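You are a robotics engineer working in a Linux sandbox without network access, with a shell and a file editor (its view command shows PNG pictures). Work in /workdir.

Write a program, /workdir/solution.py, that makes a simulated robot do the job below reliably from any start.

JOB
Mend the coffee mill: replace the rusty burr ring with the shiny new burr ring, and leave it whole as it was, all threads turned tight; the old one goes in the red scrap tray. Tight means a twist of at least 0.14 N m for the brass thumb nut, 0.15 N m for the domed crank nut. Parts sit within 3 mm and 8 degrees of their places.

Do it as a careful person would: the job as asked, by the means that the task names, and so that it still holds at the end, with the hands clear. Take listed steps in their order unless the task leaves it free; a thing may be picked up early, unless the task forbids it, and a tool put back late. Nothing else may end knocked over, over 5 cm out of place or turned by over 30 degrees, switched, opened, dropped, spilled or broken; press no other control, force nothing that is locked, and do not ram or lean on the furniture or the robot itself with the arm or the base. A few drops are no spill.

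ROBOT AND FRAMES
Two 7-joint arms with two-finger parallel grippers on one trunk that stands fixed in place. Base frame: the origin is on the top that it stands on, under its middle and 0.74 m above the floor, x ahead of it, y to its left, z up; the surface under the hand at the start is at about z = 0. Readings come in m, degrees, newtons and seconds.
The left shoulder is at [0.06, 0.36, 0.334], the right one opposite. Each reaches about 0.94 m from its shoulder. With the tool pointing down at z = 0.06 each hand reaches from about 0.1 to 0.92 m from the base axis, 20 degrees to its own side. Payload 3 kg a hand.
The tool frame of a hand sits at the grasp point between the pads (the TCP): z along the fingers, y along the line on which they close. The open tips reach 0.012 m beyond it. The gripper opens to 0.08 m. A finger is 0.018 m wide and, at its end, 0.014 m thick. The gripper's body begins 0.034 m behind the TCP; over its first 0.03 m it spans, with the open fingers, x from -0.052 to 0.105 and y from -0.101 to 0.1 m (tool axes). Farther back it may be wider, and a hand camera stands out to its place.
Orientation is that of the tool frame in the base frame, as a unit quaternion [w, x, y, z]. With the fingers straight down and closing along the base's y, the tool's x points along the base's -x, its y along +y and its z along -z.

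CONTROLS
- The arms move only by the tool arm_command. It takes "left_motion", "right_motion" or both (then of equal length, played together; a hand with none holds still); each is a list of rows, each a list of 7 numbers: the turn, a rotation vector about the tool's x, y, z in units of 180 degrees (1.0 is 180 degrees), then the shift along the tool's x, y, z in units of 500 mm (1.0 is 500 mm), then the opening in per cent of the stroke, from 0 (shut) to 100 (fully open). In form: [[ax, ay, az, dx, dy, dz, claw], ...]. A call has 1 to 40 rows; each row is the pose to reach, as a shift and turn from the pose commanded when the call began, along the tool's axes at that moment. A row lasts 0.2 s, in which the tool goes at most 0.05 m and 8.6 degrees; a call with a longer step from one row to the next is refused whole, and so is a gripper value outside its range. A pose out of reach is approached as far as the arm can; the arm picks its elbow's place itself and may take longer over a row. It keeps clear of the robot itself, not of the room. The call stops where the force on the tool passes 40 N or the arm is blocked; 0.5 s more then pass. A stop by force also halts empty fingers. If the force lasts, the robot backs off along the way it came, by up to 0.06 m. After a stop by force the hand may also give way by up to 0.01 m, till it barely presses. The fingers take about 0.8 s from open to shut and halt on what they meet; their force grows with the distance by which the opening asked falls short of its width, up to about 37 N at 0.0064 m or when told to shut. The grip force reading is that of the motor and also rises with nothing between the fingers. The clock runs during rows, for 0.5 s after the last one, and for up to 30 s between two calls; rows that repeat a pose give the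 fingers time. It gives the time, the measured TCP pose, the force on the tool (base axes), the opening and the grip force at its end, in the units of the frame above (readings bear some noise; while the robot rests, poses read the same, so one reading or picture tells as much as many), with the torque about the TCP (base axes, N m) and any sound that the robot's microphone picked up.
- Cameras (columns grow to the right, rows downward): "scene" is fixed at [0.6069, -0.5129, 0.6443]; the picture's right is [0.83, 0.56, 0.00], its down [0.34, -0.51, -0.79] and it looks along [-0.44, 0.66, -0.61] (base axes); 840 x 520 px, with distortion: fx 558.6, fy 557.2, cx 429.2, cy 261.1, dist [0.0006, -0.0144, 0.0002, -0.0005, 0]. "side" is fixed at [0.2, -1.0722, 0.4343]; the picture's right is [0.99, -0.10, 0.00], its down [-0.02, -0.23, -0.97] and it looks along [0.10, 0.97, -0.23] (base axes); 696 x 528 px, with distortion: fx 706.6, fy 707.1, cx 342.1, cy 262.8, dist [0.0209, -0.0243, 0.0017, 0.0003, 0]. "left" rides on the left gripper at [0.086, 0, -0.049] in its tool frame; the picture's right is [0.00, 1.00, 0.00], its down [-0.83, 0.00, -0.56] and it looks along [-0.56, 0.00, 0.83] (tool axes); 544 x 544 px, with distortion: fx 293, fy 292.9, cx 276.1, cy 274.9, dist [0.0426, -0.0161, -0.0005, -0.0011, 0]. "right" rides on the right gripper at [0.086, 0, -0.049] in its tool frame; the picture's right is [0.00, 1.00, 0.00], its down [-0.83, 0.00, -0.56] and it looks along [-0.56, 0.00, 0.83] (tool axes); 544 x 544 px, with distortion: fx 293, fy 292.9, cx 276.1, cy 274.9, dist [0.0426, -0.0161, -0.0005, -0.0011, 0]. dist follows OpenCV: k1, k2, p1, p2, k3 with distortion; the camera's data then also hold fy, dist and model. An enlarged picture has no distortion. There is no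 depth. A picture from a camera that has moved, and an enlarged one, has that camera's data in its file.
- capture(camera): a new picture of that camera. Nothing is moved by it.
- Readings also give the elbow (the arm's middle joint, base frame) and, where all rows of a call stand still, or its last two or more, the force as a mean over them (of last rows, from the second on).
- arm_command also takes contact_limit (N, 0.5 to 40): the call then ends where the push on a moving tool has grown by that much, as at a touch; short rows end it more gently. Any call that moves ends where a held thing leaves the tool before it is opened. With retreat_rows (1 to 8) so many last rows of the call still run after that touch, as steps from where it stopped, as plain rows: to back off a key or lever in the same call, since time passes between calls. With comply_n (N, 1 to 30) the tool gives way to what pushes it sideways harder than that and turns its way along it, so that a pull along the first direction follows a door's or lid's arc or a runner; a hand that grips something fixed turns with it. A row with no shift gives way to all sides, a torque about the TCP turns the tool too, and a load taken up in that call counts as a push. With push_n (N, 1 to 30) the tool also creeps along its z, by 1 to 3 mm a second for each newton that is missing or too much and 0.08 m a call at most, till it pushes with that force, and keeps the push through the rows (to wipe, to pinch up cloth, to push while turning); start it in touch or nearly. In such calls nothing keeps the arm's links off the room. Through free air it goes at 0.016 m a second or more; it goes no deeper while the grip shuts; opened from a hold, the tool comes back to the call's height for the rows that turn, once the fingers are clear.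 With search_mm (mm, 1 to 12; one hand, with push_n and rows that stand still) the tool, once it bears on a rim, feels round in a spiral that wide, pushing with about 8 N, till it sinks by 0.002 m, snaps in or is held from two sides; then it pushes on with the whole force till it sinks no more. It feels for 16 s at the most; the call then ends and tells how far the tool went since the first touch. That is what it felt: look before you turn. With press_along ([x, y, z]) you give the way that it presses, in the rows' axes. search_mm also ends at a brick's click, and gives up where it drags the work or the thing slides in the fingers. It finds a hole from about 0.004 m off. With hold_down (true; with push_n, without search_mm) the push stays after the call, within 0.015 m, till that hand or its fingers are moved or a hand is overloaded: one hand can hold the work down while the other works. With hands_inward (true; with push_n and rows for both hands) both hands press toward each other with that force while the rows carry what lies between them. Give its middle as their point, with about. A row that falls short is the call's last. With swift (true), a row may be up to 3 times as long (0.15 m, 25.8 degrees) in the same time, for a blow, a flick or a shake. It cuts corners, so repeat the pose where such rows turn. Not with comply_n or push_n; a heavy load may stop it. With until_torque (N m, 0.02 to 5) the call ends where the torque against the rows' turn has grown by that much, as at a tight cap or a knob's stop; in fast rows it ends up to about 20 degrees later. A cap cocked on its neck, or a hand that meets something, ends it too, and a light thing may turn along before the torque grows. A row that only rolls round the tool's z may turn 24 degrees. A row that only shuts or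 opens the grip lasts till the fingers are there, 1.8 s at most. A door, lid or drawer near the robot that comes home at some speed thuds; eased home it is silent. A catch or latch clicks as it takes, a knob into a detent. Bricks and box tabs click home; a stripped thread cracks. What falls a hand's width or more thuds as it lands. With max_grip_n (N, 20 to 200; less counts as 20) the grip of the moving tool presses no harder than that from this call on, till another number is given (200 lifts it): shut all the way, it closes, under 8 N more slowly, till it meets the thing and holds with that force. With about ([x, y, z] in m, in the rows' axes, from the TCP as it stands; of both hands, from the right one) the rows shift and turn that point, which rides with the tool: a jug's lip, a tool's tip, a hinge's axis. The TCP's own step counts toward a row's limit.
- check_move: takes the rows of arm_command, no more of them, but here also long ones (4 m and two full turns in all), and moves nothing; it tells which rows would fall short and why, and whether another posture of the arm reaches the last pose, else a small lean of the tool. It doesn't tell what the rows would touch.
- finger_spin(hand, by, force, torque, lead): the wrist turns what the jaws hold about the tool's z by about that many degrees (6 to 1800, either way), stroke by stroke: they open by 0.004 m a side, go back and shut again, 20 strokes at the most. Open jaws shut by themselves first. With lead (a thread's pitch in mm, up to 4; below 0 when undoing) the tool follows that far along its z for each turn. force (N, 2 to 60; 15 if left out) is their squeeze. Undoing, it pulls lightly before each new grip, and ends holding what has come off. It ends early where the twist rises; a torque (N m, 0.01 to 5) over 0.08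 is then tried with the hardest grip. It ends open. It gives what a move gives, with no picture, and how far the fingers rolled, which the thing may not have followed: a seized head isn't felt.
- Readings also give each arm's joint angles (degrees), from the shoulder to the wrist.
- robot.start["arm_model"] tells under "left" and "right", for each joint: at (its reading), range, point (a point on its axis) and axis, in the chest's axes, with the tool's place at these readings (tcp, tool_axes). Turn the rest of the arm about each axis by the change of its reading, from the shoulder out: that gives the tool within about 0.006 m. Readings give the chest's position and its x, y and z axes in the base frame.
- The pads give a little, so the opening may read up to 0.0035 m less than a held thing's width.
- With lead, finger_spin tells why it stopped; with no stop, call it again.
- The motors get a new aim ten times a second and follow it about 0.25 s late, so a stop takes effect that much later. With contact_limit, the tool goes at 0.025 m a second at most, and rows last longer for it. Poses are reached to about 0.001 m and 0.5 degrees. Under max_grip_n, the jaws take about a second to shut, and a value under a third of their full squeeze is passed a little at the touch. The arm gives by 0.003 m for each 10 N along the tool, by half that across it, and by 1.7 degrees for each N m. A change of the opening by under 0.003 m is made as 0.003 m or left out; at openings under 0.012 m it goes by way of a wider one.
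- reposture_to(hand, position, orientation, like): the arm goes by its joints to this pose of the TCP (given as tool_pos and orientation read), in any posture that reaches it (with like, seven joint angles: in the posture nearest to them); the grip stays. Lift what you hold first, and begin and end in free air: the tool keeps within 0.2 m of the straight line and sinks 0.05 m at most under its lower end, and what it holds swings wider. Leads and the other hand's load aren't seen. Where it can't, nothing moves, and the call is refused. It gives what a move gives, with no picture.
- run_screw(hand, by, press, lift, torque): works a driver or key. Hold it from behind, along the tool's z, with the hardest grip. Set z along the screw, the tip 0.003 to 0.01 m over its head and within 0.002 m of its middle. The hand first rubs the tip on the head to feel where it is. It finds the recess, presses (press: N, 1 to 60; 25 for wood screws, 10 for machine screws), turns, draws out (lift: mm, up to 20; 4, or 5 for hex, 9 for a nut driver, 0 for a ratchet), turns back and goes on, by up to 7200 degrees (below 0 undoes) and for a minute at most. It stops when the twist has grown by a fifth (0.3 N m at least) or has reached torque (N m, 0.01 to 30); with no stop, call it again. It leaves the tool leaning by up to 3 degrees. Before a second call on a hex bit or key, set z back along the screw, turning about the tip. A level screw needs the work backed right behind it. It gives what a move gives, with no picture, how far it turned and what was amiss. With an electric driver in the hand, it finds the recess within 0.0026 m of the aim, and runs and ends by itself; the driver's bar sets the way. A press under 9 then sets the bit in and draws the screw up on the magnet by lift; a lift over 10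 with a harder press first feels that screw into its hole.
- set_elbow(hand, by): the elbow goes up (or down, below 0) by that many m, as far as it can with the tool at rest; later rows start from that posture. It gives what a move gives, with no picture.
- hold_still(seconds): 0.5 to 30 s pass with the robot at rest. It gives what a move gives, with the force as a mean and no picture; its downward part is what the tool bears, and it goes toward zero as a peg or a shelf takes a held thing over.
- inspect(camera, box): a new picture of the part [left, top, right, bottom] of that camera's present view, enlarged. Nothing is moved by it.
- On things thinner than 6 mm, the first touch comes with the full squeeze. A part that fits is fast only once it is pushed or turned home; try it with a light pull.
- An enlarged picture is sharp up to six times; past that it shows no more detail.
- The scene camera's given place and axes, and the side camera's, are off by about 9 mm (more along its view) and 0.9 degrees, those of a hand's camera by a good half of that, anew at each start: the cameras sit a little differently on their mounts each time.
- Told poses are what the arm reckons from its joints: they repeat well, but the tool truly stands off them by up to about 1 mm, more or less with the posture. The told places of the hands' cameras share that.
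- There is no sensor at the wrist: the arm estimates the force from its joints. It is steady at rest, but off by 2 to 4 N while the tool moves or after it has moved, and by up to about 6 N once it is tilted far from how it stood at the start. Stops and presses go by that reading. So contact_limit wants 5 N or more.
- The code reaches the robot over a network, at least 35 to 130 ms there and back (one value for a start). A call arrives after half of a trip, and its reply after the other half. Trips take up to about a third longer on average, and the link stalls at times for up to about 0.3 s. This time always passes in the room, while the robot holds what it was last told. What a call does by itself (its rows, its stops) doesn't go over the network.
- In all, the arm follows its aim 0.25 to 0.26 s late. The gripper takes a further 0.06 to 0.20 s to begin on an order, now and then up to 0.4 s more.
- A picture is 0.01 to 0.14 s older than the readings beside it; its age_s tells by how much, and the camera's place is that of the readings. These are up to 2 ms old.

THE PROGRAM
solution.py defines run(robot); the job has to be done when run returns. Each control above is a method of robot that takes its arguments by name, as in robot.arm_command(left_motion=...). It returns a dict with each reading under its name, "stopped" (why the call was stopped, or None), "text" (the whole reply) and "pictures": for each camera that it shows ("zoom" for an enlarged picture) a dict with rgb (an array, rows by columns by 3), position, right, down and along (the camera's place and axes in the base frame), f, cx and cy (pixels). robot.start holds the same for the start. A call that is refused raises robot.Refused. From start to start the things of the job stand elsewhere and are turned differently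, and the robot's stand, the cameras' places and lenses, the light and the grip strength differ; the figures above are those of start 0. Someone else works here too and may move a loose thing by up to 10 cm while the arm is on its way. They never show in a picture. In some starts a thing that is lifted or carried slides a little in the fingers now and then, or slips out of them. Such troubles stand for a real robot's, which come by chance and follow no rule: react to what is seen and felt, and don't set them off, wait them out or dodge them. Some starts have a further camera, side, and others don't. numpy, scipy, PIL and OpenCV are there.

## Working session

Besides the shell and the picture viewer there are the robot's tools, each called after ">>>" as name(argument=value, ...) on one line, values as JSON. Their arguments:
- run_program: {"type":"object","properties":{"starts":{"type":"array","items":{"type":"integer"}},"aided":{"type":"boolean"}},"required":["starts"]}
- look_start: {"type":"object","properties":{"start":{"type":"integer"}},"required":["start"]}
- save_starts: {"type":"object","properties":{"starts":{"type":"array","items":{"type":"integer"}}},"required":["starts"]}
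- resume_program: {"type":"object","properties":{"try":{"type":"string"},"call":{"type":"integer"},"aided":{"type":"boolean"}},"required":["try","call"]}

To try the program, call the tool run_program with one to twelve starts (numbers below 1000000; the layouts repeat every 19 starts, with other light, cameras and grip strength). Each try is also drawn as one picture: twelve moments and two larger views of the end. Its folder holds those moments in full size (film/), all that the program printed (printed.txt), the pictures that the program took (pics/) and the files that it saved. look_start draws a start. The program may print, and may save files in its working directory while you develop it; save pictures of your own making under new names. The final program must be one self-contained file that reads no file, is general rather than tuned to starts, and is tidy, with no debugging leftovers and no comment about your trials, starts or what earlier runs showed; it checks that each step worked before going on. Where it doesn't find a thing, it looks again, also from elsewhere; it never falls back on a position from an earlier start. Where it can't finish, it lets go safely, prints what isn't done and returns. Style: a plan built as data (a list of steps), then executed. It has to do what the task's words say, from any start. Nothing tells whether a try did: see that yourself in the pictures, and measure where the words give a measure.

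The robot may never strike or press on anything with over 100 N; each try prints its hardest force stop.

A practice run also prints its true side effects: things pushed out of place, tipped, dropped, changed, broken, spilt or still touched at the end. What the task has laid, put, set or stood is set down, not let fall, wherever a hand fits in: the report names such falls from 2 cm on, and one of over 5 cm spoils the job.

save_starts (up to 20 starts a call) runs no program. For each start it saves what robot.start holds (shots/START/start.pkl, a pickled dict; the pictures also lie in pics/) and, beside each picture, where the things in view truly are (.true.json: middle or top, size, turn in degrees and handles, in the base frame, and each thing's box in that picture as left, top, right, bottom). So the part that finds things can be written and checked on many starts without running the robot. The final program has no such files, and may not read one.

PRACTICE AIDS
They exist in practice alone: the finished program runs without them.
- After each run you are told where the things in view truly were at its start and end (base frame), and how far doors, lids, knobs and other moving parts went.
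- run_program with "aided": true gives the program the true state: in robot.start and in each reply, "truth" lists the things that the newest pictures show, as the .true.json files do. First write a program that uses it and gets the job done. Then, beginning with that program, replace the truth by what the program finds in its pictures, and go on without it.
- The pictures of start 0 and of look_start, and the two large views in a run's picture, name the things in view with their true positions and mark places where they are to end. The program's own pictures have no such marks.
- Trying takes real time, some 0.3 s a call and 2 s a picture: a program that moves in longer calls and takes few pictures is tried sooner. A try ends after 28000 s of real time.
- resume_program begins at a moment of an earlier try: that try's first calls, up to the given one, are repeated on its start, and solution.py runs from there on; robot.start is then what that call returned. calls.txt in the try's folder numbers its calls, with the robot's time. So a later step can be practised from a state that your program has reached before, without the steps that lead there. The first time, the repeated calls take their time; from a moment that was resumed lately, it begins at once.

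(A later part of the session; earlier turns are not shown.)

```bash
cd /workdir; cat dev/a5_reach.py dev/a6_arm.py
```

```text
# ---------------------------------------------------------------- reach and clearance

class Chain:
    """Forward and inverse kinematics of one arm, for many postures at once."""

    def __init__(self, start, side):
        model = start['arm_model'][side]
        chest = Pose(start['chest position'], np.array(start['chest axes']).T)
        self.at, self.limits = np.radians(model['at']), np.radians(model['range'])
        self.points, self.axes = chest.out(model['point']), unit(np.array(model['axis']) @ chest.R.T)
        self.tcp = chest @ Pose(model['tcp'], Rotation.from_matrix(np.array(model['tool_axes']).T).as_matrix())
        self.shoulder = self.points[0]

    def forward(self, Q):
        R, t = np.tile(np.eye(3), (len(Q), 1, 1)), np.zeros((len(Q), 3))
        points, axes = [], []
        for i, (point, axis) in enumerate(zip(self.points, self.axes)):
            points.append(R @ point + t)
            axes.append(R @ axis)
            K, a = np.cross(np.eye(3), axis), (Q[:, i] - self.at[i])[:, None, None]
            R = R @ (np.eye(3) + np.sin(a) * K + (1 - np.cos(a)) * (K @ K))
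            t = points[-1] - R @ point
        return R @ self.tcp.p + t, R @ self.tcp.R, np.stack(points, 1), np.stack(axes, 1)

    def solve(self, goal, Q, rounds=25):
        """Postures near Q that reach the goal, and which of them do."""
        for _ in range(rounds):
            p, R, points, axes = self.forward(Q)
            error = np.c_[goal.p - p, 0.3 * rotvec(goal.R @ R.transpose(0, 2, 1))]
            reached = np.linalg.norm(error, axis=1) < 5e-4
            if reached.all():
                break
            J = np.concatenate([np.cross(axes, p[:, None] - points), 0.3 * axes], 2)
            step = (J @ np.linalg.solve(J.transpose(0, 2, 1) @ J + 1e-4 * np.eye(6), error[..., None]))[..., 0]
            step *= np.minimum(1, 0.5 / (np.abs(step).max(1, keepdims=True) + 1e-9))
            Q = np.clip(Q + step, self.limits[:, 0], self.limits[:, 1])
        return Q, reached

    def seeds(self, goal):
        """Elbow-up postures with several swivels, wrist bends and rolls, as starts for solve."""
        facing = np.radians(bearing(goal.p - self.shoulder)) * np.sign(self.axes[0][2])
        return np.array([[facing - s, 0.3, s, 2.1, w, 0.7, r] for s in (-0.7, 0.0, 0.5, 1.0)
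                         for w in (-1.6, 0.0, 1.6) for r in (-2.9, -0.8, 1.3)])

    def slack(self, Q):
        """Degrees left to the nearest joint limit."""
        return np.degrees(np.minimum(Q - self.limits[:, 0], self.limits[:, 1] - Q).min(1))

    def balls(self, Q):
        """Centres of the balls (radii LINK_RADII) that stand for the links from the upper arm to the wrist."""
        p, R, points, axes = self.forward(Q)
        shoulder, upper, elbow, wrist = points[:, 0], points[:, 2], points[:, 3], points[:, 4]
        back = -R[:, :, 2]
        bend = elbow + unit(np.cross(axes[:, 3], axes[:, 4])) * 0.0825
        bend = wrist + axes[:, 4] * ((bend - wrist) * axes[:, 4]).sum(1, keepdims=True)
        return np.stack([0.5 * (shoulder + upper), upper, elbow, bend, 0.67 * bend + 0.33 * wrist,
                         0.33 * bend + 0.67 * wrist, wrist, p + 0.24 * back, p + 0.19 * back, p + 0.14 * back], 1)


LINK_RADII = np.array([0.07, 0.08, 0.1, 0.075, 0.065, 0.075, 0.085, 0.055, 0.055, 0.048])
MAST = (lathe((0.047, 0), (0.047, 0.1), sides=12) + prism(oblong(0.162, 0.05), 0.085, 0.118).at(-0.009, 0) +
        rod(vec(0, 0, 0.1), vec(-0.16, 0, 1.0), 0.022))
PEDESTAL = (prism(oblong(0.16, 0.19), 0, 0.08).at(-0.08, 0) + lathe((0.095, 0), (0.095, 0.15), sides=12) +
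            lathe((0.07, 0.15), (0.07, 0.4), sides=12))


def hand_balls(width, load=Shape()):
    """The gripper, its camera and what it holds, as balls (x, y, z, radius) in the tool frame."""
    balls = [(0, y, z, 0.023) for y in np.linspace(-0.08, 0.08, 9) for z in (-0.055, -0.085)]
    balls += [(0.091, 0, -0.064, 0.021), (0.06, 0, -0.085, 0.01), (-0.04, 0, -0.058, 0.018), (-0.04, 0, -0.074, 0.018)]
    balls += [(0, -0.065, -0.127, 0.03), (0, 0.07, -0.118, 0.02)]
    for side in (-1, 1):
        balls += [(0, side * (width / 2 + 0.007), 0.002, 0.01), (0, side * (width / 2 + 0.016), -0.022, 0.012)]
    for corners, _ in load.pieces:
        balls += [(*corner, 0.002) for corner in corners[::1 + len(corners) // 12]]
    return np.array(balls)


def between(start, goal, shift, angle):
    """Poses along the straight way from start to goal, in steps of at most shift and angle."""
    count = int(max(1, np.ceil(np.linalg.norm(goal.p - start.p) / shift), np.ceil(start.angle_to(goal) / angle - 1e-6)))
    return [start.toward(goal, (i + 1) / count) for i in range(count)]


Route = namedtuple('Route', 'merit path posture choice')
COMFORTABLE = 1.87


class Planner:
    """Finds postures in which the working arm follows a path, clear of the robot itself and of the things."""

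    def __init__(self, chain):
        self.chain, self.body = chain, MAST
        self.own_pedestal = PEDESTAL.at(*chain.shoulder[:2])

    def mind(self, idle_chain, joints):
        """Takes in how the other arm stands."""
        _, _, points, axes = idle_chain.forward(joints[None])
        shoulder, across = idle_chain.shoulder, 0.11 * axes[0, 1]
        self.body = (MAST + PEDESTAL.at(*shoulder[:2]) + rod(shoulder - across, shoulder + across, 0.07) +
                     rod(shoulder, points[0, 3], 0.07))

    def link_room(self, Q, things):
        balls = self.chain.balls(Q)
        room = np.minimum((self.body + things).distance(balls), balls[..., 2])
        room[:, 5:] = np.minimum(room[:, 5:], self.own_pedestal.distance(balls[:, 5:]))
        return (room - LINK_RADII).min(1)

    def hand_room(self, poses, balls, things):
        centres = np.array([pose.out(balls[:, :3]) for pose in poses])
        return ((self.body + self.own_pedestal + things).distance(centres) - balls[:, 3]).min()

    def swing_room(self, start, goal, balls, things):
        """The least clearance on the way by the joints from one posture to another."""
        Q = np.linspace(start, goal, 24)
        p, R, _, _ = self.chain.forward(Q)
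        return min(self.link_room(Q, things).min(), self.hand_room(map(Pose, p, R), balls, things), p[:, 2].min() - 0.1)

    def follow(self, path, balls, things, hand_things):
        """The merit (up to 2) of a path and the best posture to begin it in, or None."""
        poses = path[:1] + [pose for a, b in zip(path, path[1:]) for pose in between(a, b, 0.05, 24)]
        room = self.hand_room(poses, balls, hand_things)
        if room < 0.002:
            return None
        first, reached = self.chain.solve(path[0], self.chain.seeds(path[0]), 30)
        first = first[reached]
        Q, trail = first, []
        for pose in poses:
            if not len(Q):
                return None
            Q, reached = self.chain.solve(pose, Q, 8)
            kept = reached & (self.chain.slack(Q) > 2)
            first, Q, trail = first[kept], Q[kept], [step[kept] for step in trail + [Q]]
        if not len(Q):
            return None
        flat = np.concatenate(trail)
        slack = self.chain.slack(flat).reshape(len(trail), -1).min(0)
        room = np.minimum(room, self.link_room(flat, things).reshape(len(trail), -1).min(0))
        merit = np.minimum(slack / 15, 1) + np.minimum(room / 0.025, 1) - np.abs(first[:, [2, 4]]) @ [0.35, 0.1]
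        best = np.where(room > 0, merit, -9).argmax()
        return (merit[best], first[best]) if room[best] > 0 else None

    def routes(self, options, balls, things, hand_things):
        """The usable ones of some (drawback, path, choice) options, best first; the search ends at a comfortable one."""
        routes = []
        for drawback, path, choice in sorted(options, key=lambda option: option[0]):
            if routes and routes[0].merit > COMFORTABLE - drawback:
                break
            followed = self.follow(path, balls, things, hand_things)
            if followed:
                routes = sorted(routes + [Route(followed[0] - drawback, path, followed[1], choice)], key=lambda route: -route.merit)
        return routes


# ---------------------------------------------------------------- driving an arm

ROW_SHIFT, ROW_TURN, ROW_ROLL, MAX_ROWS, FULL_OPENING = 0.04, 8.0, 23.9, 40, 0.08


class Trouble(Exception):
    """A step did not go as planned."""


class Arm:
    """One arm: its last readings, the pose it was last told (aim), its moves and its camera."""

    def __init__(self, robot, side):
        self.robot, self.side, self.chain = robot, side, Chain(robot.start, side)
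        self.note(robot.start)
        self.aim, self.opening, self.mount = self.pose, min(self.width, FULL_OPENING), NOMINAL_MOUNT
        self.lens = robot.start['pictures'][side]

    def note(self, reply):
        w, x, y, z = reply[self.side + '_orientation']
        self.pose = Pose(reply[self.side + '_tool_pos'], Rotation.from_quat([x, y, z, w]).as_matrix())
        self.joints = np.radians(reply[self.side + '_joint angles'])
        self.width = reply[self.side + '_gripper_width']
        self.force = np.array(reply[self.side + '_ft_force'])
        self.torque = np.array(reply[self.side + '_wrist_torque'])
        self.stopped = reply.get('stopped') or ('out of reach' if 'out of reach' in reply.get('text', '') else None)

    @property
    def sag(self):
        """How far the tool stands above (or below) its aim."""
        return self.pose.p[2] - self.aim.p[2]

    def rows(self, path):
        rows = []
        for pose, opening in path:
            local = self.aim.inv() @ pose
            rows.append([*(rotvec(local.R) / np.pi).tolist(), *(local.p / 0.5).tolist(),
                         float(100 * min(opening / FULL_OPENING, 1))])
        return {self.side + '_motion': rows}

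    def reaches(self, poses):
        """Whether the robot says that it can pass through these poses from where it stands."""
        return 'fall short' not in self.robot.check_move(**self.rows([(pose, self.opening) for pose in poses]))['text']

    def play(self, path, **limits):
        """Runs a list of (pose, opening) and tells whether it ran to its end."""
        for first in range(0, len(path), MAX_ROWS):
            part = path[first:first + MAX_ROWS]
            self.note(self.robot.arm_command(**self.rows(part), **limits))
            self.aim, self.opening = part[-1]
            if self.stopped:
                self.aim = self.pose
                return False
        return True

    def go(self, goal, opening=None, shift=ROW_SHIFT, rest=0, **limits):
        local = self.aim.inv() @ goal
        rolls_only = np.abs(np.r_[local.p[:2], local.R[:2, 2]]).max() < 1e-7
        poses = between(self.aim, goal, shift, ROW_ROLL if rolls_only else ROW_TURN) + [goal] * rest
        return self.play([(pose, self.opening if opening is None else opening) for pose in poses], **limits)

    def grip(self, opening):
        return self.play([(self.aim, opening)])

    def swing(self, goal, joints):
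        """Goes by the joints to a pose in free air; tells whether the robot agreed to."""
        x, y, z, w = Rotation.from_matrix(goal.R).as_quat().tolist()
        try:
            self.note(self.robot.reposture_to(hand=self.side, position=goal.p.tolist(), orientation=[w, x, y, z],
                                              like=np.degrees(joints).tolist()))
        except self.robot.Refused:
            return False
        self.aim = self.pose if self.stopped else goal
        return True

    def insist(self, done):
        if not done:
            raise Trouble(f'the {self.side} arm was stopped: {self.stopped}')

    def look(self, point=None, size=0.0):
        """A picture of `size` m round a point, or of all that the camera sees."""
        side = len(self.lens['rgb'])
        middle, half = np.full(2, side / 2), side / 2
        if point is not None:
            x, y, depth = (self.pose @ self.mount).into(point)
            half = np.clip(self.lens['f'] * size / 2 / max(depth, 0.02), side / 12, half)
            middle = [self.lens['cx'], self.lens['cy']] + self.lens['f'] * np.array([x, y]) / max(depth, 0.02)
        left, top = np.clip(middle - half, 0, side - 2 * half).astype(int).tolist()
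        box = [left, top, left + int(2 * half), top + int(2 * half)]
        return View(self.robot.inspect(camera=self.side, box=box)['pictures']['zoom'], self.width, self.mount)
```

```bash
cd /workdir; cat dev/a7_things.py dev/a8_worker.py
```

```text
# ---------------------------------------------------------------- the things of the job

PITCH, THREAD_LENGTH = 0.001, 0.006

# hold: the tool in the part's frame; fits: whether the part can go into the mill in this grip
Grip = namedtuple('Grip', 'hold width fits', defaults=[True])
# twist: what counts as tight (N m); sectors: (lowest, highest) tool yaws in the mill's frame that leave room for strokes
Thread = namedtuple('Thread', 'twist sectors')
# period: the turn after which it looks the same (0: round); spins: the turns that leave it as good as it was;
# entry: how far over its seat it is clear of the spindle or stud
Kind = namedtuple('Kind', 'shape colours period spins grips entry thread', defaults=[(0,), (), 0.0, None])

ANY_SPIN = range(0, 360, 15)
RING_KIND = Kind(RING, RING_COLOURS, 180, (0, 180),
                 [Grip(tool(vec(0.006, 0, 0.024), 0, 45), 0.036), Grip(tool(0.016 * UP, 0), 0.036, False)] +
                 [Grip(tool(0.016 * UP, yaw), 0.044, False) for yaw in (45, 75, 105, 135)], 0.096)
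HOPPER_KIND = Kind(HOPPER, HOPPER_COLOURS, 180, (0,), [Grip(tool(0.055 * UP, yaw), 0.0638) for yaw in ANY_SPIN], 0.089)
CRANK_KIND = Kind(CRANK, CRANK_COLOURS, 360, (0,),
                  [Grip(tool(0.014 * UP, yaw), 0.0193) for yaw in (180, 0, 165, 195, 15, -15)], 0.032)
THUMB_NUT_KIND = Kind(THUMB_NUT, THUMB_NUT_COLOURS, 0, ANY_SPIN, [Grip(tool(0.019 * UP, 0), 0.0209)], 0.018, Thread(
    0.14, [(middle + low, middle + high) for middle in (STUD_BEARING, STUD_BEARING + 180)
           for low, high in product(np.linspace(-47.5, 47.5, 5), repeat=2) if low < high]))
DOME_NUT_KIND = Kind(DOME_NUT, DOME_NUT_COLOURS, 0, ANY_SPIN, [Grip(tool(0.0133 * UP, 0), 0.023)], 0.018, Thread(
    0.15, [(low, low + span) for span in (167, 119, 71, 47) for low in range(0, 360, 20)]))


class Thing:
    """A thing on the table, or a part with its seat in the mill's frame."""

    def __init__(self, name, kind, seat=None, fitted=False):
        self.name, self.kind, self.seat, self.fitted = name, kind, seat, fitted
        self.pose, self.known, self.rise = None, False, 0.0
        corners = kind.shape.corners
        self.middle = (corners.min(0) + corners.max(0)) / 2
        self.radius = np.linalg.norm(corners - self.middle, axis=1).max()


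class Scene:
    """Where the things are believed to be."""

    def __init__(self):
        self.mill = Thing('coffee mill', Kind(BOX, BOX_COLOURS, 90))
        self.tray = Thing('scrap tray', Kind(TRAY, TRAY_COLOURS, 180))
        self.leaflet = Thing('leaflet', Kind(LEAFLET, LEAFLET_COLOURS, 360))
        parts = [Thing('domed nut', DOME_NUT_KIND, standing(0.161 * UP), True),
                 Thing('crank', CRANK_KIND, standing(0.147 * UP), True),
                 Thing('first thumb nut', THUMB_NUT_KIND, standing(STUDS[0] + 0.095 * UP), True),
                 Thing('second thumb nut', THUMB_NUT_KIND, standing(STUDS[1] + 0.095 * UP), True),
                 Thing('hopper', HOPPER_KIND, standing(PLATE_TOP * UP, STUD_BEARING), True),
                 Thing('rusty burr ring', RING_KIND._replace(colours=RUSTY_RING_COLOURS), standing(0.082 * UP), True),
                 Thing('new burr ring', RING_KIND, standing(0.082 * UP))]
        self.things = {thing.name: thing for thing in [self.mill, self.tray, self.leaflet] + parts}

    def pose(self, thing):
        return self.mill.pose @ thing.seat.raised(thing.rise) if thing.fitted else thing.pose

    def shape(self, thing, without=None):
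        """A thing's shape in its own frame; the mill's takes in the parts that are on it."""
        parts = [part for part in self.things.values() if part.fitted and thing is self.mill and part is not without]
        return sum((part.kind.shape.placed(part.seat.raised(part.rise)) for part in parts), thing.kind.shape)

    def bulk(self, *without):
        """All that stands on the table but for some things."""
        return sum((self.shape(thing).placed(thing.pose) for thing in self.things.values()
                    if thing.pose and not thing.fitted and thing not in without), Shape())


# ---------------------------------------------------------------- moving about and looking

TRAVEL_HEIGHT, OVERVIEW_HEIGHT, HOVER = 0.26, 0.46, 0.06
OVERVIEW_PLACES = [vec(0.27, -0.15), vec(0.27, 0.19), vec(0.42, 0.0), vec(0.2, 0.03), vec(0.4, 0.36), vec(0.42, -0.36)]
GOOD_COLOUR, GOOD_MATCH = 0.7, 0.42
ROUND_ON_TABLE = ON_TABLE * [1, 1, 1, 1, 1, 0]
IN_FINGERS = np.array([0.004, 0.0005, 0.004, 0.01, 0.15, 0.03])

# inside: the part in the tool's frame; seen: where a picture put it against that, just after it was gripped
Load = namedtuple('Load', 'part grip inside seen')


class Worker:
    """The right arm with its camera: it gets about the table and keeps the scene up to date."""

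    def __init__(self, robot):
        self.arm, self.idle = Arm(robot, 'right'), Arm(robot, 'left')
        self.scene, self.planner = Scene(), Planner(self.arm.chain)
        self.load, self.overviews, self.bare = None, [], np.zeros(PLAN_GRID.shape[:2], bool)

    def balls(self, width=None):
        load = self.load.part.kind.shape.placed(self.load.inside) if self.load else Shape()
        return hand_balls(self.arm.width if width is None else width, load)

    def stow_idle_arm(self, away):
        """Folds the left arm up, pointing to a bearing."""
        joints = np.radians([[-np.clip(away, 100, 160), 25, 0, 50, 0, 95, 0]])
        p, R, _, _ = self.idle.chain.forward(joints)
        self.idle.swing(Pose(p[0], R[0]), joints[0])
        self.planner.mind(self.idle.chain, self.idle.joints)

    def rise(self, height=TRAVEL_HEIGHT):
        if self.arm.aim.p[2] < height - 0.002:
            self.arm.insist(self.arm.go(self.arm.aim.at_height(height)) or self.arm.stopped == 'out of reach')

    def travel(self, route):
        """Goes up, over the things and to the first pose of a route."""
        arm, chain, things = self.arm, self.arm.chain, self.scene.bulk()
        self.rise()
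        detours = []
        for aside, height in product((0, 0.08), TRAVEL_HEIGHT + np.array([0, 0.06, 0.12, 0.18])):
            over = route.path[0].at_height(max(height, route.path[0].p[2])).shifted(aside * heading(-50))
            start, up = chain.solve(arm.aim.at_height(max(height, arm.aim.p[2])), arm.joints[None])
            goal, reached = chain.solve(over, route.posture[None])
            if up[0] and reached[0]:
                room = self.planner.swing_room(start[0], goal[0], self.balls(), things)
                detours.append((-min(room, 0.03), len(detours), height, over, goal[0]))
        for _, _, height, over, posture in sorted(detours):
            self.rise(height)
            if arm.swing(over, posture):
                arm.insist(not arm.stopped)
                return arm.go(route.path[0]) or arm.insist(arm.stopped == 'out of reach')
        return False

    def begin(self, options, width=None, spared=()):
        """Brings the tool to the start of the best of some paths; the hand may come close to the spared things."""
        for _ in range(8):
            routes = self.planner.routes(options, self.balls(width), self.scene.bulk(), self.scene.bulk(*spared))
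            if not routes:
                break
            if self.travel(routes[0]) and self.arm.reaches(routes[0].path):
                return routes[0]
            options = [option for option in options if option[1] is not routes[0].path]
        raise Trouble('the hand finds no way there')

    def go_over(self, place):
        """Holds the camera high over a place, looking down."""
        self.begin([(0.004 * abs(yaw - 10) + 0.46 - height, [tool(vec(*place[:2], height) + 0.06 * heading(yaw), yaw, 22)], None)
                    for yaw in range(-80, 131, 30) for height in (OVERVIEW_HEIGHT, 0.38)])
        self.arm.insist(self.arm.go(self.arm.aim, None if self.load else FULL_OPENING))

    def in_the_way(self, thing=None):
        """All that may hide a thing."""
        load = self.load.part.kind.shape.placed(self.arm.pose @ self.load.inside) if self.load else Shape()
        return self.scene.bulk(thing) + self.planner.body + self.planner.own_pedestal + load

    def look_at(self, thing, pose=None):
        return self.arm.look((pose or self.scene.pose(thing)).out(thing.middle), 1.7 * thing.radius + 0.03)

    def best_match(self, thing, views, guesses, reach):
        shape, others = self.scene.shape(thing), self.in_the_way(thing)
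        freedom = ON_TABLE if thing.kind.period else ROUND_ON_TABLE
        pose, _ = max((match(views, shape, guess, freedom, reach, others) for guess in guesses), key=lambda found: found[1])
        return match(views, shape, pose, freedom, 0.002, others)

    def guesses(self, thing):
        """Places in the overviews that have a thing's colours."""
        period = 0 if thing.radius < 0.04 else thing.kind.period
        found = colour_search(self.overviews, thing.kind.colours, period, self.in_the_way(thing))
        return [guess for score, guess in found if score > GOOD_COLOUR]

    def identify(self, thing, guess):
        """Looks closely at a place and notes the thing's pose if it is there."""
        self.go_over(guess.p)
        period = thing.kind.period
        spins = range(0, period, 20) if 0 < period and thing.radius < 0.04 else range(0, 360, period or 360)
        pose, support = self.best_match(thing, [self.look_at(thing, guess)], [guess.spun(spin) for spin in spins], 0.007)
        if support > GOOD_MATCH:
            if thing.pose and period == 180:
                pose = pose.spun(wrap(pose.yaw - thing.pose.yaw, period) - wrap(pose.yaw - thing.pose.yaw))
            thing.pose, thing.known = pose, True
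        return thing.known

    def find(self, thing, afresh=True):
        """Searches for a thing: over the place where it last was, then from other places."""
        thing.known = False
        if afresh:
            self.overviews = []
        for place in [None] * (not afresh) + ([thing.pose.p] if thing.pose else []) + OVERVIEW_PLACES:
            if place is not None:
                self.go_over(place)
                self.overviews.append(self.arm.look())
            if any(self.identify(thing, guess) for guess in self.guesses(thing)):
                return
        raise Trouble(f'the {thing.name} was not found')

    def measure(self, thing, poses):
        """Looks at a thing from some poses and notes where exactly it is; it has to be about where it was believed."""
        views = []
        for pose in poses:
            self.arm.insist(self.arm.go(pose, rest=1))
            views.append(self.look_at(thing))
        pose, support = self.best_match(thing, views, [thing.pose], 0.005)
        if support < GOOD_MATCH + 0.1:
            shifted = [thing.pose.shifted(0.007 * heading(way)).spun(spin) for way in range(0, 360, 90) for spin in (-6, 6)]
            pose, support = self.best_match(thing, views, [pose] + shifted, 0.007)
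        thing.known = support > GOOD_MATCH
        if not thing.known:
            raise Trouble(f'the {thing.name} is not where it was')
        moved = level_gap(pose.p, thing.pose.p) > 0.012 or pose.angle_to(thing.pose) > 12
        thing.pose = pose
        if moved:
            raise Trouble(f'the {thing.name} has moved')

    def calibrate(self):
        """Finds how the camera sits on the hand from three views of the whole mill."""
        arm, mill, views = self.arm, self.scene.mill, []
        facing = bearing(mill.pose.p - arm.chain.shoulder)
        route = self.begin([(0.002 * abs(first + 30) + 0.01 * (70 - step) + 2 * (height - 0.24),
                             [tool(mill.pose.p + height * UP, facing + first + i * step) for i in range(3)], None)
                            for first in range(-90, 61, 30) for step in (70, 50) for height in (0.24, 0.29)])
        for pose in route.path:
            arm.insist(arm.go(pose, rest=1))
            views.append(arm.look(mill.pose.p + 0.12 * UP, 0.23))
        for shift in [0 * UP] + [reach * heading(way) for reach in (0.008, 0.016) for way in range(0, 360, 60)]:
            pose = mill.pose.shifted(shift)
            for view in views:
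                view.mount = NOMINAL_MOUNT
            for reach in (0.024, 0.012, 0.004):
                pose, support = match(views, self.scene.shape(mill), pose, ON_TABLE, reach, mount_play=MOUNT_PLAY)
            if support > 0.5:
                mill.pose, arm.mount = pose, views[0].mount
                return
        mill.known = False
        raise Trouble('the camera could not be set up on the mill')

    def survey(self):
        """Puts the left arm away, finds the things and sets up the camera."""
        scene = self.scene
        if not self.overviews:
            self.idle.go(self.idle.aim.raised(0.06))
            self.rise(0.44)
            self.stow_idle_arm(140)
        self.overviews = []
        for place in OVERVIEW_PLACES:
            self.go_over(place)
            self.overviews.append(self.arm.look())
            for thing in (scene.mill, scene.leaflet):
                thing.pose = (self.guesses(thing) or [None])[0]
            if len(self.overviews) > 1 and scene.mill.pose and scene.leaflet.pose:
                break
        self.find(scene.mill, afresh=False)
        self.stow_idle_arm(bearing(scene.mill.pose.p - self.idle.chain.shoulder) + 180)
        self.calibrate()
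        for view in self.overviews:
            view.mount = self.arm.mount
            bare = (colour_maps(view)['bare'] > 0.5) & ~covered(view, view.fingers)
            pixels = view.pixels(np.dstack([PLAN_GRID, np.zeros(self.bare.shape)])).astype(np.float32)
            self.bare |= cv2.remap(bare.astype(np.uint8), pixels, None, cv2.INTER_NEAREST) > 0
        scene.leaflet.pose = (self.guesses(scene.leaflet) or [scene.leaflet.pose])[0]
        self.find(scene.tray, afresh=False)
        self.find(scene.things['new burr ring'], afresh=False)
```

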